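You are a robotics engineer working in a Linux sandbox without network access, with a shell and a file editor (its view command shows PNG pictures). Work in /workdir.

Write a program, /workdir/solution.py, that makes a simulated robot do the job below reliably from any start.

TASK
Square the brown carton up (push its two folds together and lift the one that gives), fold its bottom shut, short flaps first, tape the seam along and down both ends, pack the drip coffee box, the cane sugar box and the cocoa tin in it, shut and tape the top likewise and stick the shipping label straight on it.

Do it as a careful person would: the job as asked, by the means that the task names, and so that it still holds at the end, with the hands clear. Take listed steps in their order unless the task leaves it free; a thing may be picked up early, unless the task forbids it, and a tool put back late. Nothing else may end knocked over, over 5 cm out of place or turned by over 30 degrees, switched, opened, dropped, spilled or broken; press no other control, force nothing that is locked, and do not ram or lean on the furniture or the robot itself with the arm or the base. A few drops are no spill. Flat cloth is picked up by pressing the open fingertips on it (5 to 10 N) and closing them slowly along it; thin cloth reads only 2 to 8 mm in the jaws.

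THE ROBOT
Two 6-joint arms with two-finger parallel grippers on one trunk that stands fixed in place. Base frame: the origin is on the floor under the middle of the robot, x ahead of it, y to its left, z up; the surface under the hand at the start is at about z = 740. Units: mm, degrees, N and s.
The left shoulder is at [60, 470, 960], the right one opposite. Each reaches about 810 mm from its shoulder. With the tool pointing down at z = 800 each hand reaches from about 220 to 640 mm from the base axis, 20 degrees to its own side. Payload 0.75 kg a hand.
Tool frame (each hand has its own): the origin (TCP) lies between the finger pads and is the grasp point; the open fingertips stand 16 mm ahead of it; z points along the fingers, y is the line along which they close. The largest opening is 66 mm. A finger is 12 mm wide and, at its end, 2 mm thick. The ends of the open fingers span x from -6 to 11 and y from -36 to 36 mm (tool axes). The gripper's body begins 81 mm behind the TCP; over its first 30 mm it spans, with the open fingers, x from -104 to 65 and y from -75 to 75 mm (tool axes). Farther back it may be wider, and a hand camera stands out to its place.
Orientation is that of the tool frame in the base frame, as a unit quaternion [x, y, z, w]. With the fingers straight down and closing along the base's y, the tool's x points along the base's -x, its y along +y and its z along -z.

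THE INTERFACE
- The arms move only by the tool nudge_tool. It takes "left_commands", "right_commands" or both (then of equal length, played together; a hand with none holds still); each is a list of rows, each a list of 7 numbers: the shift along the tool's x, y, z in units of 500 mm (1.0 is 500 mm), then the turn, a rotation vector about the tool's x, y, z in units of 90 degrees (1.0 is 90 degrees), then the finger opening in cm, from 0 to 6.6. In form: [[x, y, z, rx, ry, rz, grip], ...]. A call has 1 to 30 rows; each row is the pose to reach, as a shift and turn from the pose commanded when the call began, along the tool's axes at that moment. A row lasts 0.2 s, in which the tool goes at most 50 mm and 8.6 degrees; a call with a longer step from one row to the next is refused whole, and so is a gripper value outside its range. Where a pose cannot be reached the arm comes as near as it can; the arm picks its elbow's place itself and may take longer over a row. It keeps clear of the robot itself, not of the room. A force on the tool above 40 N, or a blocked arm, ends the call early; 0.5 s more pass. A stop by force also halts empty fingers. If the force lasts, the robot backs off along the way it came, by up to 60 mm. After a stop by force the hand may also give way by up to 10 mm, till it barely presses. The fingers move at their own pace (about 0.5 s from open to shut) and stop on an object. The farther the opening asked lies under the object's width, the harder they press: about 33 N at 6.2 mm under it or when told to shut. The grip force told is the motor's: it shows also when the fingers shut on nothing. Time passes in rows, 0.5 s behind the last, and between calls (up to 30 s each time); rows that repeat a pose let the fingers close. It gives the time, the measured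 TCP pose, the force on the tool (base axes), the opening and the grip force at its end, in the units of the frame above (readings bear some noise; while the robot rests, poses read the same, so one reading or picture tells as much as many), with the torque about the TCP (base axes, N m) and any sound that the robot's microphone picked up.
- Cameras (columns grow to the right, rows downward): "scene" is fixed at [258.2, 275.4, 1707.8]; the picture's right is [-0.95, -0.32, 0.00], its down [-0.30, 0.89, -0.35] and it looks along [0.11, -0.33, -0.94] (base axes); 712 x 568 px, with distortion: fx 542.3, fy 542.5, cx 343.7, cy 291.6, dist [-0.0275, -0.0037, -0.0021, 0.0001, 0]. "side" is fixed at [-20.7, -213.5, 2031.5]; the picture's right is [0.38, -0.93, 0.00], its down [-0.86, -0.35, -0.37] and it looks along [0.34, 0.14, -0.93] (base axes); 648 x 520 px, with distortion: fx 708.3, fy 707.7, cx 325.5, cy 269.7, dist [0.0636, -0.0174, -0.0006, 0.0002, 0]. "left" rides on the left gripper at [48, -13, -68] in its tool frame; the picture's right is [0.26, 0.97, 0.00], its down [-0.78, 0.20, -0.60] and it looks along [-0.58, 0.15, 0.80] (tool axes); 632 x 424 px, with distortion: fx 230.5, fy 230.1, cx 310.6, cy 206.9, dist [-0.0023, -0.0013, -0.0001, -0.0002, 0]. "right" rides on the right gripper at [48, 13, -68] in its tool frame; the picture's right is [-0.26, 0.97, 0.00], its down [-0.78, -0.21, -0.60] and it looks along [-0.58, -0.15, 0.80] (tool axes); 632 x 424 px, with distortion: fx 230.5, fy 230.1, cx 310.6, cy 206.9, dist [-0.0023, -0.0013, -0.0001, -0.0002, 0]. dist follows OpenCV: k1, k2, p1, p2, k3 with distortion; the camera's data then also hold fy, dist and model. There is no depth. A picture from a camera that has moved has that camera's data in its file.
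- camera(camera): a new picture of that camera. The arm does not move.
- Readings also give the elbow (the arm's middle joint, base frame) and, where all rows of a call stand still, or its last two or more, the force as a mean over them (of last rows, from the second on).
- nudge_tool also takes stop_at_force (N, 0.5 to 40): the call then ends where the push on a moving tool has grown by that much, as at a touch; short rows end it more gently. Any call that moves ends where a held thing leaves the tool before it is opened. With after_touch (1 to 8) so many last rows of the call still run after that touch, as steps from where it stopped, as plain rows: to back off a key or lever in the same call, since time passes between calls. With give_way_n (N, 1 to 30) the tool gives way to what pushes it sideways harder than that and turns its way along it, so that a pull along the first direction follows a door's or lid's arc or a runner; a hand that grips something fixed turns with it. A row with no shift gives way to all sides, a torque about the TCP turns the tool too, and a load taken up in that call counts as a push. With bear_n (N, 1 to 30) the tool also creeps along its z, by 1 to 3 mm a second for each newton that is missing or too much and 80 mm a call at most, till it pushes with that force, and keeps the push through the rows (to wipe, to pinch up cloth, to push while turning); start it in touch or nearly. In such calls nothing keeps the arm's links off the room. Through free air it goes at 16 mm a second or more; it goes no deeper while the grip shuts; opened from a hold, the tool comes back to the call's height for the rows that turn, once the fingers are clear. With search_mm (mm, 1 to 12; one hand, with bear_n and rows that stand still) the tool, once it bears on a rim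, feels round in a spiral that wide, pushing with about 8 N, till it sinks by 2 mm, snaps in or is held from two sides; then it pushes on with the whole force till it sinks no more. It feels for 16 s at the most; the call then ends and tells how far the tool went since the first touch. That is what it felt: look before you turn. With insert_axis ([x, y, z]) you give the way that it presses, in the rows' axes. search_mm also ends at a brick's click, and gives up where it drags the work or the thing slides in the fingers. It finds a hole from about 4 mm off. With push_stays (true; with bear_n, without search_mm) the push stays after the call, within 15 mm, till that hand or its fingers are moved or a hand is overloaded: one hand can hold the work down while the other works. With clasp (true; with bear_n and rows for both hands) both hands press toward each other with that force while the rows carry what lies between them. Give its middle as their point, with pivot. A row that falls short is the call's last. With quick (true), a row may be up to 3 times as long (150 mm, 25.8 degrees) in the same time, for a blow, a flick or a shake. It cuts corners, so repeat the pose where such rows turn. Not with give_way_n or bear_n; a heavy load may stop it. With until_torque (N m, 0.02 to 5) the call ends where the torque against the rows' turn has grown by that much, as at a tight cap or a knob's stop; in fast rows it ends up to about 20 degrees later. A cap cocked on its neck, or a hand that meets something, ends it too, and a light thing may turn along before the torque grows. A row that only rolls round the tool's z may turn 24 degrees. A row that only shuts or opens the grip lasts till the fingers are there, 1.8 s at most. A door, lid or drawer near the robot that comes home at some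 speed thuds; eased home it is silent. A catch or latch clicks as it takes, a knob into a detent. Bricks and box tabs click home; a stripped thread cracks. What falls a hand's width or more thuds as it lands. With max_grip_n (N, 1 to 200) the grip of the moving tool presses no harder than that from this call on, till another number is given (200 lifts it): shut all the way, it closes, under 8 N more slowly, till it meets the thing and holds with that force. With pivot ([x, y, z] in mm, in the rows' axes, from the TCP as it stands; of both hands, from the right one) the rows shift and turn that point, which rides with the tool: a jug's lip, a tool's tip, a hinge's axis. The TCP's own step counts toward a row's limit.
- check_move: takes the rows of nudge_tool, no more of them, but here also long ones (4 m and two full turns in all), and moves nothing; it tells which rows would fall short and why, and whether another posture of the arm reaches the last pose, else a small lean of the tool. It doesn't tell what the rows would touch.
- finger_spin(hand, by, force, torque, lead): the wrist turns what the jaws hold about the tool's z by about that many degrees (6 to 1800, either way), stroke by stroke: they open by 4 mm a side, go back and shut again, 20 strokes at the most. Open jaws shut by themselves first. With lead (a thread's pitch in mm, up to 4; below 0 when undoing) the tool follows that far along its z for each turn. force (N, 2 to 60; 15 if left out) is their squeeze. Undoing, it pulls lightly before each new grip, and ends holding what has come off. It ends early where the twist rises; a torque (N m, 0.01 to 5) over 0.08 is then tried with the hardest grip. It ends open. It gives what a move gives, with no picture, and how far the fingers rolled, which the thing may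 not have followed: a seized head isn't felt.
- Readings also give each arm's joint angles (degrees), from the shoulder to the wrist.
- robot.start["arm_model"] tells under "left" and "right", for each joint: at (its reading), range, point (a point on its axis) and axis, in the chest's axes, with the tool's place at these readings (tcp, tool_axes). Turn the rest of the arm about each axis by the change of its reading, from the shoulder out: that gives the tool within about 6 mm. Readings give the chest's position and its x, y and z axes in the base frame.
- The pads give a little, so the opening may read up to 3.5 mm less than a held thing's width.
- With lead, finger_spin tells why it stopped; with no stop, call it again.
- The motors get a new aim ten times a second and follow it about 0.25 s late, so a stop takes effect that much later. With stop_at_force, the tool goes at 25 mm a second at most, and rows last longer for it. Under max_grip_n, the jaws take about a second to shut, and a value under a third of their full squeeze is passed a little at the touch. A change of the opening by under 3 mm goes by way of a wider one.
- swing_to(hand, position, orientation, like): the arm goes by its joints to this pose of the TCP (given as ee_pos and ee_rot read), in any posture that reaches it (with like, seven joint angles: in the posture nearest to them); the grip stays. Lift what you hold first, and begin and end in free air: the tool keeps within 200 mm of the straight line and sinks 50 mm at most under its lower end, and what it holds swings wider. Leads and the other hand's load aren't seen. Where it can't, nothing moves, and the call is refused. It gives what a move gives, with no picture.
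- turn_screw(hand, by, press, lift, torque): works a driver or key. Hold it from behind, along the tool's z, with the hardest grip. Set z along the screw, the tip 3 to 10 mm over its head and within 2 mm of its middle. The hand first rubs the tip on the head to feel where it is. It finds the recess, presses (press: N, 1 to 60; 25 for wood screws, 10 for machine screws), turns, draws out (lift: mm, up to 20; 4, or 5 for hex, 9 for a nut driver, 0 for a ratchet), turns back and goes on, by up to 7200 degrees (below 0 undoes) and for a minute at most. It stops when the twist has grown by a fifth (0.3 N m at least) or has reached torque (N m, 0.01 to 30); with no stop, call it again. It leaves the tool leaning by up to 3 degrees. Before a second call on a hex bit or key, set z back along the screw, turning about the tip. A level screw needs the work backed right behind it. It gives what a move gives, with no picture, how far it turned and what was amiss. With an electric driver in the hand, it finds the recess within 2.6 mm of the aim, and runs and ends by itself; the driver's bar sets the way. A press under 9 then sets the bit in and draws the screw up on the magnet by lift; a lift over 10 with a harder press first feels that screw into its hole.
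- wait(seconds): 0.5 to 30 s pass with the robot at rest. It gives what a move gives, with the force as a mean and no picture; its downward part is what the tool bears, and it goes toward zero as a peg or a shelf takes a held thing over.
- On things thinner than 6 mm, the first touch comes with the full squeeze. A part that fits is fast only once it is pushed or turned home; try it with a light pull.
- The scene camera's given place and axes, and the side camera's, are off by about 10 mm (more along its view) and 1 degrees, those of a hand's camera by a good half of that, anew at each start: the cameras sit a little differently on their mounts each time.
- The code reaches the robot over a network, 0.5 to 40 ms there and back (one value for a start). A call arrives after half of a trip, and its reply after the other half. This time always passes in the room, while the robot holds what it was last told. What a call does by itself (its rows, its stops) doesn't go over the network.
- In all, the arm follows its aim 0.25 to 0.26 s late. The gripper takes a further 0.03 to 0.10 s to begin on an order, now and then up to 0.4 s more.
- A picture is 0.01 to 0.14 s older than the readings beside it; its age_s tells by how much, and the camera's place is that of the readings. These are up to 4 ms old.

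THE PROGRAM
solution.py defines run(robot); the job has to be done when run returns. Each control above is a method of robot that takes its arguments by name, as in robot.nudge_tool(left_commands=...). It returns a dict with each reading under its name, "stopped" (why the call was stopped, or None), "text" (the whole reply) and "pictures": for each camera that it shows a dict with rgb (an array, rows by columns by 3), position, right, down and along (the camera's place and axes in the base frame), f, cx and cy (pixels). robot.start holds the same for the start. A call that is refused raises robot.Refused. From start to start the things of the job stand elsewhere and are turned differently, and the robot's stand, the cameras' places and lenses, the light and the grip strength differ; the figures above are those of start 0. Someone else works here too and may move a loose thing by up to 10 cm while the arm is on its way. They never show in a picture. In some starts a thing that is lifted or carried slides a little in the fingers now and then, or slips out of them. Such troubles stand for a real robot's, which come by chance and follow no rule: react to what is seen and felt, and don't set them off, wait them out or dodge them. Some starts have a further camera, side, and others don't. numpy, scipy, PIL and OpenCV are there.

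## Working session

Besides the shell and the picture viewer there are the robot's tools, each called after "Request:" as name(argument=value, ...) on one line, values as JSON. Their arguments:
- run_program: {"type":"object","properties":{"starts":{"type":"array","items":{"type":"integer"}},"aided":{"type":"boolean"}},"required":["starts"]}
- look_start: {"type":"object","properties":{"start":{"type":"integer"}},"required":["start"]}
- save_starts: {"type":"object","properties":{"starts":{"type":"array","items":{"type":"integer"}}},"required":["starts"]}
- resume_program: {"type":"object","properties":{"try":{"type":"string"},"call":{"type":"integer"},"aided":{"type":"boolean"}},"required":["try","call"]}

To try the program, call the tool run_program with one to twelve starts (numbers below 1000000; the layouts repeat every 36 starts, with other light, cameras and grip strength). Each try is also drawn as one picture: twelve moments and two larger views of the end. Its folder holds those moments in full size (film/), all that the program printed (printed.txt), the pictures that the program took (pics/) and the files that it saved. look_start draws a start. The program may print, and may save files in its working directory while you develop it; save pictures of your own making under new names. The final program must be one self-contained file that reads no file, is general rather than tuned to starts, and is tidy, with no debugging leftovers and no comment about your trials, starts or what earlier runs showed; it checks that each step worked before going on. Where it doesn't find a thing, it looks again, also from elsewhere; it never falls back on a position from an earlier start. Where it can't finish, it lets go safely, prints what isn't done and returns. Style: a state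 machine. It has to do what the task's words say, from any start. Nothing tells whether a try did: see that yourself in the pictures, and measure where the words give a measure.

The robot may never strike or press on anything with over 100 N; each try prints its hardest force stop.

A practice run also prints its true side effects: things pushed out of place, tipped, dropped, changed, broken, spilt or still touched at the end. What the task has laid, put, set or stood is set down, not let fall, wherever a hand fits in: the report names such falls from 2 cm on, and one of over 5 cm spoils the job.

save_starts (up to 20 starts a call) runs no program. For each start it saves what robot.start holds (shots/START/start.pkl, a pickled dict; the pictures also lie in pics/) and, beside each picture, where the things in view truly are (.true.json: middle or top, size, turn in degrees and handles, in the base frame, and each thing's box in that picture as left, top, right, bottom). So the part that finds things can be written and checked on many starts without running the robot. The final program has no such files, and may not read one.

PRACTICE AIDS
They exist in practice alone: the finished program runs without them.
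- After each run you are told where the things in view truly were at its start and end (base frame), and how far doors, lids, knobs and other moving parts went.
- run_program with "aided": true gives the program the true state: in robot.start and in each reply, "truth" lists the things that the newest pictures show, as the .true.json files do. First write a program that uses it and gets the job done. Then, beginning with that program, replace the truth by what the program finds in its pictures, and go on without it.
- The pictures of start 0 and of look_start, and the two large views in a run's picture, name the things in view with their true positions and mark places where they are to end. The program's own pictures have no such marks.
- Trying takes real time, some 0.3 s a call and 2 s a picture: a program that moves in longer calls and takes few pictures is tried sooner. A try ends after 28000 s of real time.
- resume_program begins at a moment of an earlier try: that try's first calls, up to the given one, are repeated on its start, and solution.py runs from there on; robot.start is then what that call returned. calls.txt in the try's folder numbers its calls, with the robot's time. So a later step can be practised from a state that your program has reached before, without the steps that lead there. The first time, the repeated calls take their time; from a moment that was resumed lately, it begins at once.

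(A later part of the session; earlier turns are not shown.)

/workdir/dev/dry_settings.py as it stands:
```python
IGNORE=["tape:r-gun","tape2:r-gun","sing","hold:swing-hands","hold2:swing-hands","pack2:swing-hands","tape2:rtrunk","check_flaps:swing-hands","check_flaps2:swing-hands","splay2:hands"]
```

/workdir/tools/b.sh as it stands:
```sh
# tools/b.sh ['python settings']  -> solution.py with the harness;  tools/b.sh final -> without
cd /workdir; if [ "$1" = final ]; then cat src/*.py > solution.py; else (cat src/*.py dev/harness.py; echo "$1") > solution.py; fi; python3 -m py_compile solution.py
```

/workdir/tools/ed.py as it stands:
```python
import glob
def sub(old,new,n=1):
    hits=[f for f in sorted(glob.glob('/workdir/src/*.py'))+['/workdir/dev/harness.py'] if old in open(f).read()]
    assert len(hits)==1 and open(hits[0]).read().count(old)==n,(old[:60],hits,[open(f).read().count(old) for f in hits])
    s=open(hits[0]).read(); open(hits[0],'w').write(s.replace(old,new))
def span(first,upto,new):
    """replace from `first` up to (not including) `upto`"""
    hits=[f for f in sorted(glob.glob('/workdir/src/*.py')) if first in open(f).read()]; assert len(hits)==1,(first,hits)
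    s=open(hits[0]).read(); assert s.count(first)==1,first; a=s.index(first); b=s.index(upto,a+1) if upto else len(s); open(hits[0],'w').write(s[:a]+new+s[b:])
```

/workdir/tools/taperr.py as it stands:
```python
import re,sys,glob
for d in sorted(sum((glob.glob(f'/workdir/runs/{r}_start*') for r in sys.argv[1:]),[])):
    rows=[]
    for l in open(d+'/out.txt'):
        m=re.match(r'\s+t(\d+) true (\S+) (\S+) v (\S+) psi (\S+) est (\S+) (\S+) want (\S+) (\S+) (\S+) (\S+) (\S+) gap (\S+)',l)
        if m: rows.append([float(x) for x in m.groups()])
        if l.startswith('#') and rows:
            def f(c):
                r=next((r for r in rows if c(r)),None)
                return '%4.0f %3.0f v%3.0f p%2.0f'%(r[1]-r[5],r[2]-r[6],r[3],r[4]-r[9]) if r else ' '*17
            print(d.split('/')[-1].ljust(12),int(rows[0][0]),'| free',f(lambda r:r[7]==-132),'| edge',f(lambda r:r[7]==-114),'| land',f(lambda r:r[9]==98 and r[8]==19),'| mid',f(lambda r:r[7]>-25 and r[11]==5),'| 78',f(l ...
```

```bash
cd /workdir && cat src/a_math.py src/b_arm.py
```

```text
"""Set up a carton, tape its bottom, pack it, tape its top and label it.

The program has four layers: geometry, the arms (Arm, Hands), vision (Picture, fit, Eyes) and the job
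itself, a state machine (Job). Units are mm, degrees, N and s; places are in the base frame.
"""
import itertools
import math
import re
from collections import Counter, namedtuple

import cv2
import numpy as np
from scipy.spatial.transform import Rotation

X, Y, Z = np.eye(3)
NONE = np.zeros(3)
LEVEL = X + Y
TABLE = 740.0


class Setback(Exception):
    """A step did not go as it should."""


# ---------------------------------------------------------------------------------------------- geometry

def vec(*values):
    return np.array(values, float)


def norm(v):
    return float(np.linalg.norm(v))


def unit(v):
    return v / norm(v)


def wrap(angle, period=360):
    return (angle + period / 2) % period - period / 2


def cos_sin(angle):
    return math.cos(math.radians(angle)), math.sin(math.radians(angle))


def toward(heading):
    return vec(*cos_sin(heading), 0)


def heading_of(v):
    return math.degrees(math.atan2(v[1], v[0]))


def turn(vector):
    """The rotation matrix of a rotation vector."""
    return cv2.Rodrigues(np.radians(vector))[0]


def turn_of(R):
    """The rotation vector of a rotation matrix."""
    if np.trace(R) < -0.9:
        return Rotation.from_matrix(R).as_rotvec(degrees=True)
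    sine = vec(R[2, 1] - R[1, 2], R[0, 2] - R[2, 0], R[1, 0] - R[0, 1]) / 2
    return sine * math.degrees(math.atan2(norm(sine), (np.trace(R) - 1) / 2)) / max(norm(sine), 1e-12)


def slerp(A, B, t):
    return A @ turn(turn_of(A.T @ B) * t)


def ramp(x, *knots):
    """The value at x of the broken line through the knots (x, value)."""
    return float(np.interp(x, *zip(*knots)))


def between(keys, parts):
    """The keys after the first, with evenly spaced ones put in; parts(change) tells how many."""
    out = []
    for a, b in itertools.pairwise(np.array(keys, float)):
        n = max(1, math.ceil(parts(b - a)))
        out += [a + (b - a) * k / n for k in range(1, n + 1)]
    return out


class Frame:
    """A place and a heading; u runs along the heading, v to its left."""

    def __init__(self, x, y, heading, z=0.0):
        self.origin, self.heading = vec(x, y, z), heading
        self.u, self.v = toward(heading), toward(heading + 90)

    def at(self, u=0.0, v=0.0, z=0.0):
        return self.origin + u * self.u + v * self.v + z * Z

    def place(self, points):
        return self.origin + points @ np.array([self.u, self.v, Z])


class Block(Frame):
    """An upright box on the table: something to keep clear of."""

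    def __init__(self, x, y, heading, length, width, top=TABLE):
        super().__init__(x, y, heading)
        self.half, self.top = vec(length, width) / 2, top

    def beside(self, points):
        """The signed distance of points from the footprint."""
        d = abs((points - self.origin) @ np.column_stack([self.u, self.v])) - self.half
        return np.linalg.norm(np.maximum(d, 0), axis=-1) + np.minimum(d.max(-1), 0)

    def clearance(self, points):
        return np.maximum(self.beside(points), points[..., 2] - self.top).min()

    def samples(self):
        steps = np.linspace(-1, 1, 5)
        return self.place(np.array([(i * self.half[0], j * self.half[1], 0) for i in steps for j in steps]))

    def gap(self, other):
        return min(self.beside(other.samples()).min(), other.beside(self.samples()).min())


# -------------------------------------------------------------------------------------------------- arms

OPEN = 66.0
TIP, LOWER_EDGE, UPPER_EDGE = vec(4, 0, 16), vec(9, 0, 16), vec(-1, 0, 16)   # of the fingertips, in tool axes
UPPER_ARM, ELBOW_OFFSET, FOREARM, HAND_LENGTH = math.hypot(300, 60), math.degrees(math.atan2(60, 300)), 300.0, 199.8
TOOL_AHEAD = np.column_stack([-Z, Y, X])
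LOWEST, HIGHEST = vec(-175, -104, 2, -175, -105, -175), vec(175, 70, 178, 175, 126, 175)
REST, HIGH = vec(5, -25, 100, 0, 50, 0), vec(25, -12, 88)
TRUNK = Block(-105, 0, 0, 600, 2000, 845)

# The soft joints: sag for each mm of lever of elbow, wrist, hand and camera; the share of it that the motors
# do not read; friction at no load and for each degree of sag; give for each N mm.
SAG = np.array([[0, 0, 0, 0], [.19, .64, .16, .43], [0, .57, .05, .38],
                [0, 0, .92, 0], [0, 0, .55, -.16], [0, 0, 0, 0]]) / 300
UNREAD_SAG = vec(0, .1, .25, 0, .15, 0)
FRICTION, LOAD_FRICTION = vec(.34, .13, .36, .22, .18, .42), vec(0, .51, .36, 0, 0, 0)
GIVE = vec(.76, .32, .29, .92, .51, 2.0) / 1000

# Outermost points of the hand in tool axes: rail, cameras, wrist.
HAND_BODY = np.array([(0, 75, -90), (0, -75, -90), (0, 40, -81), (0, -40, -81), (-104, 0, -100), (-55, 0, -90),
                      (65, 20, -80), (65, -20, -80), (0, 0, -200)], float)
FINGER = np.vstack([vec(*tip) + np.outer(range(0, 76, 15), edge)   # an outer edge on either side of a finger
                    for tip, edge in (((7, 2, 16), (.22, .42, -1)), ((-2, 2, 16), (-.36, .15, -1)))])


class Pose(namedtuple("Pose", "p R grip push")):
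    """Where the TCP is to be, the finger opening, and the force that the hand is to exert there."""

    def shifted(self, shift):
        return self._replace(p=self.p + shift)

    def opened(self, grip):
        return self._replace(grip=grip)

    def pushing(self, push):
        return self._replace(push=push)

    def blend(self, other, t):
        return Pose(self.p + (other.p - self.p) * t, slerp(self.R, other.R, t), other.grip,
                    self.push + (other.push - self.push) * t)

    def steps_to(self, other, mm, degrees):
        return max(norm(other.p - self.p) / mm, norm(turn_of(self.R.T @ other.R)) / degrees,
                   norm(other.push - self.push) / 4)

    def row_to(self, other):
        """The row of nudge_tool that leads to another pose."""
        row = [*(self.R.T @ (other.p - self.p) / 500), *(turn_of(self.R.T @ other.R) / 90), other.grip / 10]
        return [float(value) for value in row]

    def outline(self):
        """Points of the hand's body, then points along the fingers."""
        finger = FINGER + self.grip / 2 * Y
        return self.p + np.vstack([HAND_BODY, finger, finger * (1, -1, 1)]) @ self.R.T


def pitched(heading, pitch, roll=0.0):
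    """The tool's axes when it points along a heading and down by pitch; at roll 0 the fingers close level."""
    return turn(heading * Z) @ turn(pitch * Y) @ turn(roll * X) @ TOOL_AHEAD


ArmState = namedtuple("ArmState", "q sense goal order")


class Arm:
    """One arm's kinematics and softness, and the state that it was last sent to."""

    def __init__(self, name, sign):
        self.name, self.sign = name, sign
        self.shoulder = vec(60, -470 * sign, 960)
        self.zero = np.zeros(6)      # true joint angles less the read ones
        self.mount = np.zeros(6)     # shift and turn of the camera on its mount
        self.sense = np.zeros(6)     # which way each joint last moved
        self.tip = TIP               # the point in tool axes at which the hand pushes
        self.load = None             # place in tool axes and weight of a held thing
        self.holding = None          # the name of a held thing
        self.q = self.goal = self.order = None

    @property
    def state(self):
        return ArmState(self.q, self.sense, self.goal, self.order)

    @state.setter
    def state(self, state):
        self.q, self.sense, self.goal, self.order = state

    def pose(self, point, pitch, heading=None, roll=0.0, grip=OPEN, push=NONE, tip=TIP):
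        """The pose that puts tip at point; without a heading the tool lies in the arm's own plane."""
        p = point
        for _ in range(3 if heading is None else 1):
            R = pitched(heading_of(p - self.shoulder) if heading is None else heading, pitch, roll)
            p = point - R @ tip
        return Pose(p, R, grip, push)

    def chain(self, q):
        """The TCP, the tool's axes, and each joint's axis and a point on it."""
        s = self.sign
        A = turn(s * q[0] * Z)
        across = A[:, 1]
        elbow = self.shoulder + A @ turn(q[1] * Y) @ vec(60, 0, 300)
        A = A @ turn((q[1] + q[2] - 90) * Y)
        forearm = A[:, 0]
        wrist = elbow + FOREARM * forearm
        A = A @ turn(s * q[3] * X)
        bend = A[:, 1]
        A = A @ turn(q[4] * Y) @ turn(s * q[5] * X)
        axes = np.array([s * Z, across, across, s * forearm, bend, s * A[:, 0]])
        points = np.array([self.shoulder, self.shoulder, elbow, wrist, wrist, wrist])
        return wrist + HAND_LENGTH * A[:, 0], A @ TOOL_AHEAD, axes, points

    def pose_at(self, q, grip=OPEN):
        return Pose(*self.chain(q)[:2], grip, NONE)

    def spare_reach(self, pose):
        return UPPER_ARM + FOREARM - norm(pose.p - HAND_LENGTH * pose.R[:, 2] - self.shoulder)

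    def postures(self, pose):
        """The joint angles that give a pose: the wrist bent one way and the other."""
        w = pose.p - HAND_LENGTH * pose.R[:, 2] - self.shoulder
        d = norm(w)
        if not 60 < d < UPPER_ARM + FOREARM - 1:
            return []
        pan = heading_of(w)
        lift = (90 - ELBOW_OFFSET - math.degrees(math.asin(w[2] / d))
                - math.degrees(math.acos((UPPER_ARM ** 2 + d * d - FOREARM ** 2) / (2 * UPPER_ARM * d))))
        elbow = 180 + ELBOW_OFFSET - math.degrees(
            math.acos((UPPER_ARM ** 2 + FOREARM ** 2 - d * d) / (2 * UPPER_ARM * FOREARM)))
        M = (turn(pan * Z) @ turn((lift + elbow - 90) * Y)).T @ pose.R @ TOOL_AHEAD.T
        twist, bend, roll = np.degrees([math.atan2(M[1, 0], -M[2, 0]), math.acos(min(1, max(-1, M[0, 0]))),
                                        math.atan2(M[0, 1], M[0, 2])])
        s = self.sign
        return [vec(s * pan, lift, elbow, s * twist, bend, s * roll),
                vec(s * pan, lift, elbow, s * wrap(twist + 180), -bend, s * wrap(roll + 180))]

    def posture_near(self, pose, q):
        options = [q + wrap(option - q) for option in self.postures(pose)]
        if not options:
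            raise Setback(f"a place is out of the {self.name} arm's reach")
        new = min(options, key=lambda option: abs(option - q).sum())
        twist = new[3] - q[3]
        if abs(new[4] * cos_sin(twist)[1]) < 0.3 and abs(new[4]) < 4:   # a straight wrist need not twist
            new[3:] = q[3], new[4] * cos_sin(twist)[0], q[5] + wrap(new[5] + twist - q[5])
        return new

    def sag(self, q):
        p, R, axes, points = self.chain(q)
        masses = np.array([points[2], points[3], p, p + 100 * R[:, 0]])
        levers = np.einsum("jk,jmk->jm", axes, np.cross(masses[None] - points[:, None], -Z))
        levers[:, 3] -= levers[:, 2]
        return (levers * SAG).sum(1)

    def true_angles(self, read):
        return read + self.zero + UNREAD_SAG * self.sag(read)

    def aim(self, q, push=NONE):
        """The joint angles to ask for so that the arm comes to rest at q and exerts the push."""
        p, R, axes, points = self.chain(q)
        moments = np.cross(p + R @ self.tip - points, push)
        if self.load is not None:
            moments += np.cross(p + R @ self.load[0] - points, self.load[1] * Z)
        sag = self.sag(q)
        friction = (FRICTION + LOAD_FRICTION * abs(sag)) * self.sense
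        return q - self.zero - (1 + UNREAD_SAG) * sag + friction + GIVE * (axes * moments).sum(1)

    def advance(self, pose):
        """Take a pose as the next goal; returns the pose to order for it."""
        q = self.posture_near(pose, self.q)
        self.sense = np.clip(self.sense + (q - self.q) / 0.08, -1, 1)
        self.q, self.goal = q, pose
        return self.pose_at(self.aim(q, pose.push), pose.grip)

    def room(self, path, q, blocks):
        """How far (in degrees, or 2 mm) a path begun in posture q keeps from all limits and from the blocks."""
        poses = path[:1]
        for a, b in itertools.pairwise(path):
            n = math.ceil(a.steps_to(b.pushing(a.push), 40, 8))
            poses += [a.blend(b, k / n) for k in range(1, n + 1)]
        reach = min(map(self.spare_reach, poses))
        if reach < 2:
            return reach - 100
        points = np.array([pose.outline() for pose in poses])
        over_table = points[:, :len(HAND_BODY), 2].min() - TABLE - 2
        room = min(reach, over_table, *(block.clearance(points) for block in [TRUNK, *blocks])) / 2
        for pose in poses:
            new = self.posture_near(pose, q)
            to_limit = min((new - self.zero - LOWEST).min(), (HIGHEST - new + self.zero).min()) - 3
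            room, q = min(room, to_limit - 10 * (to_limit < -2), 45 - abs(new - q).max()), new
        return room


Plan = namedtuple("Plan", "merit room path q")


class Hands:
    """Moves both arms, making up for their softness, and keeps the latest readings."""

    def __init__(self, robot):
        self.robot, self.reading = robot, dict(robot.start)
        self.arms = self.left, self.right = Arm("left", -1), Arm("right", 1)
        self.blocks = {}
        self.sounds = []
        for arm in self.arms:
            self.resync(arm)
            arm.goal = arm.pose_at(arm.q)

    def note(self, reply):
        self.reading.update(reply)
        self.sounds += [word.strip() for line in re.findall("heard: (.*)", reply["text"]) for word in line.split(",")]
        return reply

    def other(self, arm):
        return self.right if arm is self.left else self.left

    def angles(self, arm):
        return np.delete(vec(*self.reading[arm.name + "_joint angles"]), 2)

    def gap(self, arm):
        return self.reading[arm.name + "_finger_gap"]

    def corrected(self, arm, p, R):
        """A pose on the hand as the motors read it, put where the calibrated arm has it."""
        angles = self.angles(arm)
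        read, true = arm.pose_at(angles), arm.pose_at(arm.true_angles(angles))
        change = true.R @ read.R.T
        return true.p + change @ (p - read.p), change @ R

    def where(self, arm):
        R = Rotation.from_quat(self.reading[arm.name + "_ee_rot"]).as_matrix()
        return Pose(*self.corrected(arm, vec(*self.reading[arm.name + "_ee_pos"]), R), self.gap(arm), NONE)

    def tip(self, arm):
        pose = self.where(arm)
        return pose.p + pose.R @ arm.tip

    def lag(self, arm):
        """How far the hand's tip is from its goal."""
        return self.tip(arm) - arm.goal.p - arm.goal.R @ arm.tip

    def resync(self, arm):
        """After a stop the robot holds the arm where it is."""
        arm.q, arm.sense = arm.true_angles(self.angles(arm)), np.zeros(6)
        arm.order = arm.pose_at(arm.aim(arm.q))

    def wait(self, seconds):
        self.note(self.robot.wait(seconds=seconds))

    def move(self, left=None, right=None, step=20, rows=1):
        """Go in straight lines through a pose or a list of poses for each hand, both hands keeping pace."""
        paths = {arm: [path] if isinstance(path, Pose) else path
                 for arm, path in zip(self.arms, (left, right)) if path is not None}
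        goals = {arm: [arm.goal] for arm in paths}
        for k in range(max(map(len, paths.values()))):
            legs = {arm: (goals[arm][-1], path[min(k, len(path) - 1)]) for arm, path in paths.items()}
            n = max(rows, *(math.ceil(a.steps_to(b, step, 6) - 1e-6) for a, b in legs.values()))
            for arm, (a, b) in legs.items():
                goals[arm] += [a.blend(b, j / n) for j in range(1, n + 1)]
        todo = [dict(zip(goals, poses)) for poses in zip(*goals.values())][1:]
        while todo:
            todo = self.play(todo)

    @staticmethod
    def rows_for(todo):
        """The rows of one call: for each, the number of its goal and the arms' states."""
        rows = []
        for index, goals in enumerate(todo):
            if len(rows) > 24:
                break
            legs = {arm: (arm.order, arm.advance(goal)) for arm, goal in goals.items()}
            n = max(1, *(math.ceil(a.steps_to(b, 49, 8.5)) for a, b in legs.values()))
            for j in range(1, n + 1):
                for arm, (a, b) in legs.items():
                    arm.order = a.blend(b, j / n)
                rows.append((index, {arm: arm.state for arm in legs}))
        if len(rows) > 30:
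            raise Setback("an arm would have to jump")
        return rows

    def play(self, todo):
        """Send as many goals as fit in one call; returns those that are still to do."""
        start = {arm: arm.state for arm in todo[0]}
        try:
            rows = self.rows_for(todo)
        finally:
            for arm, state in start.items():
                arm.state = state
        reply = self.note(self.robot.nudge_tool(**{
            arm.name + "_commands": [arm.order.row_to(states[arm].order) for _, states in rows] for arm in start}))
        short = {name: [int(row) for row in re.findall(r"\d+", numbers)]
                 for name, numbers in re.findall(r"(\w+) hand out of reach[^:]*:([^(]*)", reply["text"])}
        stop_row = re.search(r"row (\d+)", reply["stopped"] or "")
        last = len(rows)
        if stop_row:
            last = int(stop_row[1])
        elif short and len(start) == 2:
            last = min(min(numbers, default=last) for numbers in short.values())
        index, states = rows[last - 1]
        for arm, state in states.items():
            arm.state = state
            if last in short.get(arm.name, ()) and not arm.goal.push.any():
                self.resync(arm)
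        return self.after_stop(reply["stopped"], todo[index:]) if reply["stopped"] else todo[index + 1:]

    def after_stop(self, why, rest):
        """Go on if the fingers have merely come off a flap; anything else ends the step."""
        arm = self.left if "left hand" in why else self.right
        if "left the tool" not in why or arm.holding:
            self.halt(why)
        idle = {arm: arm.goal for arm in self.arms}
        for arm in self.arms:
            self.resync(arm)
        return [{**idle, **goals} for goals in rest[:1] + rest]

    def halt(self, why):
        for arm in self.arms:
            grip = arm.goal.grip
            self.resync(arm)
            arm.goal = arm.pose_at(arm.q, grip)
        raise Setback(why)

    def move_one(self, arm, path, **pace):
        self.move(**{arm.name: path}, **pace)

    def grip(self, arm, opening, rows=4):
        self.move_one(arm, arm.goal.opened(opening), rows=rows)

    def feel_down(self, *arms):
        """Lower the hands till their fingertips bear on something."""
        for _ in range(6):
            self.move(**{arm.name: arm.goal.shifted((self.lag(arm)[2] - 7) * Z) for arm in arms}, step=3)
            if all(self.lag(arm)[2] > 5 for arm in arms):
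                return
        raise Setback("the fingertips did not find the table")

    def swing(self, arm, q, splits=2):
        """Go by the joints, in shorter legs if the robot refuses the whole."""
        arm.sense = np.sign(q - arm.q)
        angles = arm.aim(q)
        order = arm.pose_at(angles)
        try:
            reply = self.note(self.robot.swing_to(
                hand=arm.name, position=order.p.tolist(), orientation=Rotation.from_matrix(order.R).as_quat().tolist(),
                like=np.insert(angles, 2, 0).tolist()))
        except self.robot.Refused as refusal:
            if not splits:
                raise Setback(str(refusal)) from refusal
            self.swing(arm, (arm.q + q) / 2, splits - 1)
            return self.swing(arm, q, splits - 1)
        arm.q, arm.goal, arm.order = q, arm.pose_at(q, arm.goal.grip), order
        if reply["stopped"]:
            self.halt(reply["stopped"])

    def clearance(self, arm, q):
        """How far the hand in a posture is from the table, the things on it and the other hand."""
        points = arm.pose_at(q, arm.goal.grip).outline()
        other = self.other(arm).goal.outline()
        return min(points[:, 2].min() - TABLE - 60, np.linalg.norm(points[:, None] - other, axis=2).min() - 50,
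                   *(block.clearance(points) for block in [TRUNK, *self.blocks.values()]))

    def travel(self, arm, q):
        """Swing to a posture: directly if that way is clear, else over the top."""
        def spare(route):
            legs = between([arm.q, *route], lambda change: abs(change).max() / 4)
            return min(min(self.clearance(arm, w) for w in legs) - needed, 0)

        def lifted(w, pan):
            return np.r_[pan, HIGH[1:], w[3:]]

        needed = min(25, self.clearance(arm, arm.q) - 3, self.clearance(arm, q) - 3)
        middle = (arm.q + q) / 2
        routes = [[q]] if abs(q - arm.q).max() < 70 else []
        routes += [[lifted(middle, HIGH[0]), q], [lifted(arm.q, HIGH[0]), lifted(q, HIGH[0]), q],
                   [lifted(arm.q, arm.q[0]), lifted(q, q[0]), q]]
        for w in next((route for route in routes if spare(route) == 0), None) or max(routes, key=spare):
            self.swing(arm, w)

    def rest(self, arm):
        if abs(arm.q - REST).max() > 1:
            self.travel(arm, REST)

    def plan(self, arm, paths, touching=("carton",)):
        """Of the paths offered, and the postures to begin them in, the one with the most room; early ones first."""
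        blocks = [block for name, block in self.blocks.items() if name not in touching]
        best = Plan(-math.inf, -math.inf, None, None)
        for rank, path in enumerate(paths):
            if best.merit > 14 - rank / 4:
                break
            for q in arm.postures(path[0]):
                room = min(arm.room(path, q, blocks), 14)
                if (merit := room - rank / 4 - abs(q - arm.q).max() / 200) > best.merit:
                    best = Plan(merit, room, path, q)
        return best

    def enter(self, arm, paths, touching=("carton",)):
        """Choose a path and bring the hand to its beginning."""
        plan = self.plan(arm, paths, touching)
        if plan.room < -10:
            raise Setback(f"the {arm.name} arm has no room for this")
        self.travel(arm, plan.q)
        return plan.path
```

```bash
cd /workdir && cat tools/dry.py; cat tools/s.sh; nproc
```

```text
"""Kinematic dry run of the whole job on the saved layouts: python3 tools/dry.py [-v] layouts..."""
import sys, glob, pickle, random
for f in sorted(glob.glob('/workdir/src/*.py')): exec(compile(open(f).read(), f, 'exec'))
sys.path.insert(0, '/workdir/tools'); from layout import things
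np.set_printoptions(precision=0, suppress=True, linewidth=170)
V = '-v' in sys.argv
class Refused(Exception): pass
def dry(s):
    T = things(s % 36); rnd = random.Random(s); W = {}; out = []; worst = {}
    w = T['brown carton inside']; f = Frame(*w['top'][:2], w['yaw']); W['flat'] = vec(*f.at(75, 44)[:2], w['yaw'])
    for n, g in GOODS.items(): t = T[n]; W[g.colour] = vec(*t['centre'][:2], t['yaw'])
    t = T['shipping label']; W['white'] = vec(*t['centre'][:2], wrap(t['yaw'] + 90, 180))
    t = T.get('red tape gun')
    W['gun'] = vec(*Frame(*t['centre'][:2], t['yaw']).at(141.5 - 230.5, 33.2 - 50.5)[:2], t['yaw']) if t else vec(*Frame(rnd.uniform(390, 535), rnd.uniform(-600, -470), h := rnd.uniform(-10, 33)).at(-89, -17)[:2], h)
    class R: start = pickle.load(open(f'/workdir/shots/{s % 36}/start.pkl', 'rb'))
    R.Refused = Refused; job = Job(R); H = job.hands; G = globals(); H.calls = H.rows = 0
    def note(key, v):
        k = (str(job.state) + ('' if job.scene.on_flaps else '2'), key); worst[k] = min(worst.get(k, 1e9), v)
    def check(arm):
        q = arm.aim(arm.q, arm.goal.push); m = np.minimum(q - LOWEST, HIGHEST - q); note(arm.name[0] + 'J%d' % (m.argmin() + 1), m.min() - 3)
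        note(arm.name[0] + 'reach', arm.spare_reach(arm.pose_at(q)) - 3); pts = arm.goal.outline(); note(arm.name[0] + 'table', pts[:9, 2].min() - TABLE - 4)
        note(arm.name[0] + 'trunk', TRUNK.clearance(pts) - 5); note('hands', np.linalg.norm(H.left.goal.outline()[:, None] - H.right.goal.outline(), axis=2).min() - 25)
        note(arm.name[0] + 'D', 60 - norm(arm.pose_at(q).p - arm.goal.p)); note(arm.name[0] + 'sing', abs(q[4]) - 3)
        for n, b in H.blocks.items():
            if n not in ('carton', *H.touch): note(arm.name[0] + '-' + n.split()[-2 if ' box' in n else -1], b.clearance(pts) - 5)
    def play(todo):
        H.calls += math.ceil(len(todo) / 25); H.rows += len(todo)
        for goals in todo:
            for a, g in goals.items(): q = a.q; a.order = a.advance(g); note(a.name[0] + 'jump', 20 - abs(a.q - q).max())
            for a in goals: check(a)
        return []
    def swing(arm, q):
        H.calls += 1; q0 = arm.q; H.touch = ()
        for t in np.linspace(0, 1, 12):
            arm.q = q0 + (q - q0) * t; arm.goal = arm.pose_at(arm.q, arm.goal.grip); pts = arm.goal.outline()
            for n, b in {**H.blocks, 'trunk': TRUNK}.items(): note(arm.name[0] + 'swing-' + n.split()[-1], b.clearance(pts) - 3)
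            note('swing-hands', np.linalg.norm(H.left.goal.outline()[:, None] - H.right.goal.outline(), axis=2).min() - 90)
    H.touch = (); H.play, H.swing, H.wait = play, swing, lambda t: None
    H.where = lambda a: a.goal
    H.tip = lambda a: (p := a.goal.p + a.goal.R @ a.tip) * LEVEL + max(p[2], TABLE) * Z
    H.gap = lambda a: a.goal.grip or (21 if a is H.right and job.state == 'tape' else getattr(H, 'width', 0))
    old_enter = H.enter
    def enter(arm, paths, touching=('carton',)):
        p = H.plan(arm, paths, touching); note(arm.name[0] + 'room', p.room)
        if V: out.append(f'   {job.state} {arm.name} room {p.room:.0f} opt {[k for k, x in enumerate(paths) if x is p.path]} {p.q}')
        r = old_enter(arm, paths, touching); H.touch = touching; return r
    H.enter = enter
    job.eyes.snap = lambda arm: type('P', (), dict(slack=CAMERA_SLACK, n=0)); job.eyes.calibrate = lambda flat: Sighting(FLAT_CARTON, flat, 1, None); job.eyes.overview = lambda *a: None; job.scene.glance = lambda: None; G['measure_grip'] = lambda *a: np.zeros(4)
    G0 = globals(); G0['tape_contrast'] = lambda *a: np.ones(15); job.scene.in_carton = lambda name: (job.eyes.look(H.left, job.scene.creases.origin, 270, VIEWS[3]) or out.append('   no view'), True)[1]
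    job.scene.see_gun_pose = lambda: (job.eyes.look(H.right, job.scene.gun.at(90, 17, GUN_HEIGHT), 370, VIEWS[0]) or out.append('   no gun view'), 'hub up')[1]
    job.eyes.bare[:] = (job.eyes.cells[:, 0] > 250) & (job.eyes.cells[:, 1] < EDGES[s % 36])
    def find(shape, expected, pictures, *a):
        key = 'x' if shape.colour in ('white', 'light') and a[0] == 70 else 'flat' if shape is FLAT_CARTON else 'gun' if shape is LYING_GUN else shape.colour
        return Sighting(shape, W.get(key, expected).astype(float).copy(), 1, None)
    G['find'] = find; G['fit'] = lambda shape, guess, *a: Sighting(shape, guess, 1, [None])
    def hook(name, before):
        old = getattr(job, name); setattr(job, name, lambda *a, **k: before(old, *a, **k))
    def carry(old, arm, name, ways, target, *a):
        H.width = 2 * job.scene.goods[name].half[1]; r = old(arm, name, ways, target, *a); d = target(); W[GOODS[name].colour] = vec(*d.origin[:2], d.heading)
        if job.state != 'pack' or not a: out.append(f'   {job.state} {arm.name} {name} to {W[GOODS[name].colour]} spare {job.spare_room(Block(*W[GOODS[name].colour], *GOODS[name].size[:2])):.0f}')
        H.carried = getattr(H, 'carried', 0) + 1
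        if H.carried > 12: raise RuntimeError('endless carrying')
        return r
    hook('carry', carry)
    def slide_(hands, start, end): SLIDE(hands, start, end); W['flat'] = vec(*end.origin[:2], end.heading)
    G['drag_flat'] = slide_
    def edge(s, axis, sense, keys, expected): s.go(*[k for k in keys if k[1 - axis] < expected + 32])
    TapeRun.roll_to_edge = edge; OLDGO = GO
    TapeRun.go = lambda s, *k, **kw: (GO(s, *k, **kw), setattr(s, 'heard_at', s.key[0]), ['snap'] * (k[-1][2] == 54))[2]
    G['print'] = lambda *a: out.append('   !! ' + ' '.join(map(str, a)))
    for name, stub in STUBS.items():
        if hasattr(job, name): setattr(job, name, stub)
    job.run(); del G['print']
    bad = [f'{st}:{k}={v:.0f}' for (st, k), v in worst.items() if v < -0.5 and not any(x in f'{st}:{k}' for x in IGNORE)]
    return f'{s} flat {job.flat_place} bot {job.bottom_place} pack {job.pack_place} carried {getattr(H, "carried", 0) - 3} calls {H.calls} rows {H.rows}\n   ' + ' '.join(bad) + ''.join('\n' + o for o in out)
EDGES = pickle.load(open('/workdir/dev/edges.pkl', 'rb'))
SLIDE, GO = drag_flat, TapeRun.go; STUBS = {}; IGNORE = []
exec(open('/workdir/dev/dry_settings.py').read())
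if __name__ == '__main__':
    from multiprocessing import Pool
    ss = [int(a) for a in sys.argv[1:] if a[0] != '-'] or range(36)
    with Pool(maxtasksperchild=1) as p:
        for r in p.imap(dry, ss): print(r)
# tools/s.sh RUNNO : short summary of a batch
for d in /workdir/runs/$1_start*; do echo "== ${d##*/} $(grep '^#' $d/out.txt | tail -1)"; grep -E '^(!!|  = tape|  MOVED|  STOP|  SOUND|  REFUSED|  SHORT|  = in carton.*False|Trace|[A-Za-z]*Error)' $d/out.txt | sed -E 's/\[ +/[/g; s/ +/ /g' | cut -c1-${W:-110} | head -${N:-14}; done
2
```

```bash
cd /workdir && cat dev/dry_settings.py && time python3 tools/dry.py 8 27 2>&1 | cut -c1-400
```

```text
IGNORE=["tape:r-gun","tape2:r-gun","sing","hold:swing-hands","hold2:swing-hands","pack2:swing-hands","tape2:rtrunk","check_flaps:swing-hands","check_flaps2:swing-hands","splay2:hands"]
8 flat [375. -95. -85.] bot [378. -55. -56.] pack [375. -20. -50.] carried 0 calls 447 rows 1959
   pack2:ltable=-7 check_packing2:ltable=-7 shut2:ltrunk=-4 stick_label2:hands=-3
   clear_table left drip coffee box to [340. 385.   0.] spare 99
   !! clear_table: the fingertips did not find the table
   !! clear_table: the fingertips did not find the table
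   !! clear_table: the fingertips did not find the table
   !! clear_table: the fingertips did not find the table
   !! pack: the fingertips did not find the table
27 flat [ 375. -125.  -75.] bot [378. -55. -56.] pack [375. -20. -50.] carried 2 calls 414 rows 1861
   shut2:ltrunk=-4 stick_label2:hands=-4
   clear_table left cane sugar box to [340. 325.   0.] spare 48
   clear_table left cocoa tin to [540. 325.   0.] spare 84
real	0m56.115s
user	1m26.604s
sys	0m0.300s
```

```bash
cd /workdir && tools/s.sh 072 | head -90; python3 tools/taperr.py 072 | head -40
```

```text
== 072_start27 # 360 end t=478 real=749
!! calibrate: the fingers were not made out
 SHORT 153 left rm can: row 4 (row 4: the arm would meet the robot's body; short by 12.0 mm and 0.0 degrees)
 SHORT 154 left rm can: row 1 (row 1: the arm would meet the robot's body; short by 29.0 mm and 1.0 degrees)
 SHORT 155 left rm can: row 1 (row 1: the arm would meet the robot's body; short by 33.0 mm and 1.0 degrees)
 SHORT 156 left rm can: row 1 (row 1: the arm would meet the robot's body; short by 42.0 mm and 0.0 degrees)
 SHORT 157 left rm can: row 1 (row 1: the arm would meet the robot's body; short by 43.0 mm and 0.0 degrees)
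!! shut: the carton was not found
!! check_flaps: the carton was not found
!! check_flaps: the carton was not found
!! check_flaps: the carton was not found
!! check_flaps: the left arm has no room for this
!! check_flaps: the left arm has no room for this
!! check_flaps: the left arm has no room for this
!! Not done: shutting the bottom, taping the bottom, packing the drip coffee box, packing the cane sugar box, 
== 072_start32 # 719 end t=1050 real=1542
 STOP 73 in row 10 (left hand): the held thing left the tool; the commanded pose is now the measured 
!! clear_table: stopped in row 10 (left hand): the held thing left the tool; the commanded pose is now the mea
 MOVED 104 cocoa tin [511. 48. 760.] -> [513. 119. 760.]
 STOP 114 in row 11 (left hand): the held thing left the tool; the commanded pose is now the measured 
!! clear_table: stopped in row 11 (left hand): the held thing left the tool; the commanded pose is now the mea
!! clear_table: a finger has landed on the cocoa tin
!! clear_table: the cocoa tin does not stay where it was seen
!! clear_table: the cocoa tin does not stay where it was seen
 = tape 37 38 40 8 50 51 51 52 50 50 49 46 36 32 28
!! pack: the cocoa tin does not stay where it was seen
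 = in carton cocoa tin False [-14. 210. 767.] yaw -28
!! pack: the left arm has no room for this
 = in carton cocoa tin False [-14. 210. 767.] yaw -28
!! pack: the cocoa tin does not stay where it was seen
== 072_start37 # 618 end t=956 real=1422
 = tape 19 19 20 10 50 50 50 50 49 49 49 49 34 30 27
 = tape 16 18 18 56 50 49 50 50 50 49 49 50 29 27 30
 MOVED 560 shipping label [468. 226. 819.] -> [437. 220. 858.]
 MOVED 561 shipping label [437. 220. 858.] -> [407. 214. 919.]
 MOVED 566 shipping label [407. 213. 920.] -> [407. 23. 915.]
== 072_start40 # 640 end t=1003 real=1483
!! square: the carton has been moved
 = tape 36 39 41 9 50 50 50 49 49 49 50 49 37 35 31
 = tape 22 25 29 55 48 50 49 49 48 48 48 48 30 27 25
== 072_start41 # 631 end t=986 real=1459
 = tape 15 15 18 9 50 52 52 52 50 52 52 50 42 34 29
 = tape 15 16 17 57 52 53 52 52 53 51 50 50 29 27 25
== 072_start42 # 194 end t=229 real=315
!! calibrate: the flat carton was seen too seldom
!! calibrate: the flat carton was seen too seldom
!! calibrate: the flat carton was seen too seldom
!! calibrate: the flat carton was seen too seldom
!! calibrate: the flat carton was seen too seldom
!! calibrate: the flat carton was seen too seldom
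!! Not done: squaring the carton, shutting the bottom, taping the bottom, packing the drip coffee box, packing
== 072_start43 # 618 end t=971 real=1462
 = tape 38 39 41 61 54 54 54 53 52 51 51 48 33 31 27
 = tape 13 15 16 60 53 53 53 53 52 51 50 48 28 25 22
== 072_start44 # 638 end t=1008 real=1564
 = tape 32 31 31 8 54 54 54 53 53 53 52 47 69 62 58
 STOP 430 in row 3 (right hand): the held thing left the tool; the commanded pose is now the measured 
 = tape 17 20 25 61 51 53 53 53 52 51 50 48 54 53 50
== 072_start45 # 620 end t=952 real=1406
 MOVED 60 drip coffee box [391. 142. 761.] -> [409. 213. 761.]
 = tape 28 27 29 59 53 53 53 52 52 52 52 51 37 34 30
 = tape 16 18 20 57 51 53 53 53 51 52 52 51 31 29 25
== 072_start46 # 851 end t=1283 real=2029
 = tape 46 43 45 30 54 54 54 54 54 53 53 52 36 32 32
 STOP 361 in row 8 (left hand): the held thing left the tool; the commanded pose is now the measured o
!! pack: stopped in row 8 (left hand): the held thing left the tool; the commanded pose is now the measured on
 = in carton drip coffee box False [-246. 366. 761.] yaw 52
 MOVED 501 red tape gun [515. -492. 1007.] -> [449. -265. 789.]
 SOUND 501 thud
 STOP 504 in row 1 (right hand): the held thing left the tool; the commanded pose is now the measured 
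!! tape: stopped in row 1 (right hand): the held thing left the tool; the commanded pose is now the measured o
!! tape: the roller did not find the carton
 = tape 46 47 47 59 58 57 56 54 55 56 55 55 3 3 4
 = tape 14 16 20 58 52 53 53 54 53 52 52 53 31 28 26
 MOVED 793 shipping label [532. 208. 820.] -> [500. 207. 858.]
 MOVED 794 shipping label [500. 207. 858.] -> [471. 208. 919.]
 MOVED 799 shipping label [470. 208. 918.] -> [398. 21. 914.]
== 072_start47 # 659 end t=1030 real=1534
!! stand_up: the carton has been moved
 = tape 26 25 25 60 53 53 53 52 51 50 50 47 38 33 30
 = tape 19 23 25 59 51 52 53 51 51 49 48 49 26 25 26
== 072_start48 # 622 end t=971 real=1428
 = tape 35 27 27 46 52 52 52 52 52 53 53 51 37 33 30
 = tape 14 15 18 58 50 51 52 51 51 51 50 50 28 25 24
072_start32  368 | free    1  -2 v -2 p-1 | edge    1   1 v -0 p-1 | land    3  -1 v  1 p 1 | mid    5   1 v  0 p 1 | 78    0   1 v  2 p 1 | far   -3  -1 v  7 p 1
072_start37  213 | free    1  -4 v -3 p-1 | edge    1  -1 v -4 p-2 | land    0   1 v -1 p 1 | mid    3   0 v  2 p 0 | 78   -2   1 v  1 p-1 | far    2  -3 v  6 p 0
072_start37  462 | free    1  -3 v -5 p-1 | edge    0   5 v-10 p-1 | land    4   1 v 12 p 1 | mid    8   0 v  8 p 2 | 78    3   1 v  9 p 1 | far   -2  -3 v 12 p 2
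072_start40  234 | free    1   0 v -2 p-1 | edge   -1   4 v -5 p 0 | land    3   2 v -4 p 1 | mid    7   1 v -4 p 2 | 78    5  -1 v -7 p 1 | far   -5  -2 v -2 p 4
072_start40  481 | free    2   0 v -4 p 0 | edge    1   4 v -4 p-1 | land    6   3 v -2 p 1 | mid    9   1 v -5 p 2 | 78    3   0 v -4 p 1 | far    0  -5 v -4 p 2
072_start41  226 | free    2  -9 v -2 p-3 | edge    0   3 v -4 p-2 | land    4   1 v  1 p 1 | mid    6   0 v -0 p 1 | 78    2   0 v  2 p 1 | far   -1  -1 v  5 p 1
072_start41  475 | free    4  -4 v -6 p-1 | edge    1   0 v -6 p-2 | land   -1   0 v -4 p 0 | mid    5   0 v -2 p 1 | 78    1   1 v  2 p 0 | far   -1  -3 v  4 p 2
072_start43  216 | free    3  -1 v -1 p-1 | edge    0   2 v  0 p 0 | land   -1  -2 v -1 p 0 | mid   -1   1 v -2 p 0 | 78   -6   0 v -2 p 0 | far   -5   1 v  2 p 0
072_start43  463 | free    1   1 v -0 p 0 | edge    0   4 v -3 p 0 | land    5   3 v -2 p 1 | mid    5   0 v -1 p 1 | 78    6   1 v -1 p 0 | far   -2  -3 v  3 p 1
072_start44  209 | free    1  -7 v  4 p-1 | edge    0   0 v  5 p-1 | land    2  -1 v  4 p 0 | mid    5   0 v  1 p 1 | 78    2   0 v  3 p 0 | far   -5  -4 v  3 p 1
072_start44  471 | free    3  -3 v  3 p 0 | edge    1   3 v  5 p-2 | land    9  -1 v  6 p 2 | mid   16   1 v  2 p 4 | 78    8   0 v  2 p 2 | far   -2  -4 v  5 p 4
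072_start45  217 | free    2  -2 v -3 p 0 | edge    1   0 v -3 p 0 | land   -3  -2 v  2 p-1 | mid   -3   0 v -2 p 0 | 78   -7   2 v -3 p-1 | far   -4   0 v -2 p 0
072_start45  464 | free    3  -2 v -3 p 0 | edge    0   2 v -5 p-1 | land   -2  -1 v -1 p 0 | mid    2   0 v -3 p 1 | 78    0   0 v -3 p 1 | far   -4  -2 v -1 p 1
072_start46  223 | free    1 -13 v  8 p-4 | edge    1  -1 v  6 p-4 | land    0   0 v 11 p 0 | mid    0   0 v  4 p 0 | 78   -4   1 v  8 p-1 | far    4  -7 v 10 p 0
072_start46  501 | free                   | edge                   | land                   | mid                   | 78                   | far                  
072_start46  574 | free   -1 -18 v 13 p-5 | edge    0   2 v  6 p-3 | land   -9  -7 v 18 p-1 | mid    4   1 v  8 p 0 | 78    0  -2 v  7 p-1 | far  -34   6 v 13 p-1
072_start46  693 | free    4   2 v  1 p 0 | edge    0   4 v -0 p-1 | land    2   1 v  2 p 0 | mid    5   0 v -0 p 1 | 78   -1   2 v -0 p 0 | far   -2  -2 v  1 p 1
072_start47  255 | free    1   0 v -4 p 0 | edge    0   2 v -3 p 0 | land    2   2 v -2 p 1 | mid    3   0 v -1 p 1 | 78   -1   1 v -1 p 0 | far   -4  -2 v  1 p 1
072_start47  503 | free    2   1 v -4 p 0 | edge    1   3 v -4 p 0 | land    3   2 v -3 p 0 | mid    5   0 v -2 p 1 | 78    3   0 v -1 p 1 | far    0  -1 v  4 p 1
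072_start48  216 | free    5 -10 v -3 p-2 | edge    0   1 v -2 p-2 | land   -1  -1 v -1 p 1 | mid    1   1 v -0 p 1 | 78   -2   0 v  4 p 1 | far    0  -3 v 10 p 2
072_start48  465 | free    4  -4 v -6 p 0 | edge    1  -2 v -6 p-2 | land   -2  -2 v -2 p 0 | mid    2   0 v -4 p 1 | 78   -2   2 v  1 p 1 | far   -5  -1 v  3 p 2
```

```bash
cd /workdir && python3 - <<'E'
exec(open('/workdir/tools/ed.py').read())
sub('the fingertips did not find the table','the fingertips found nothing to bear on')
E
tools/b.sh && cp -r src dev/src_073
```

```text
(no output)
```

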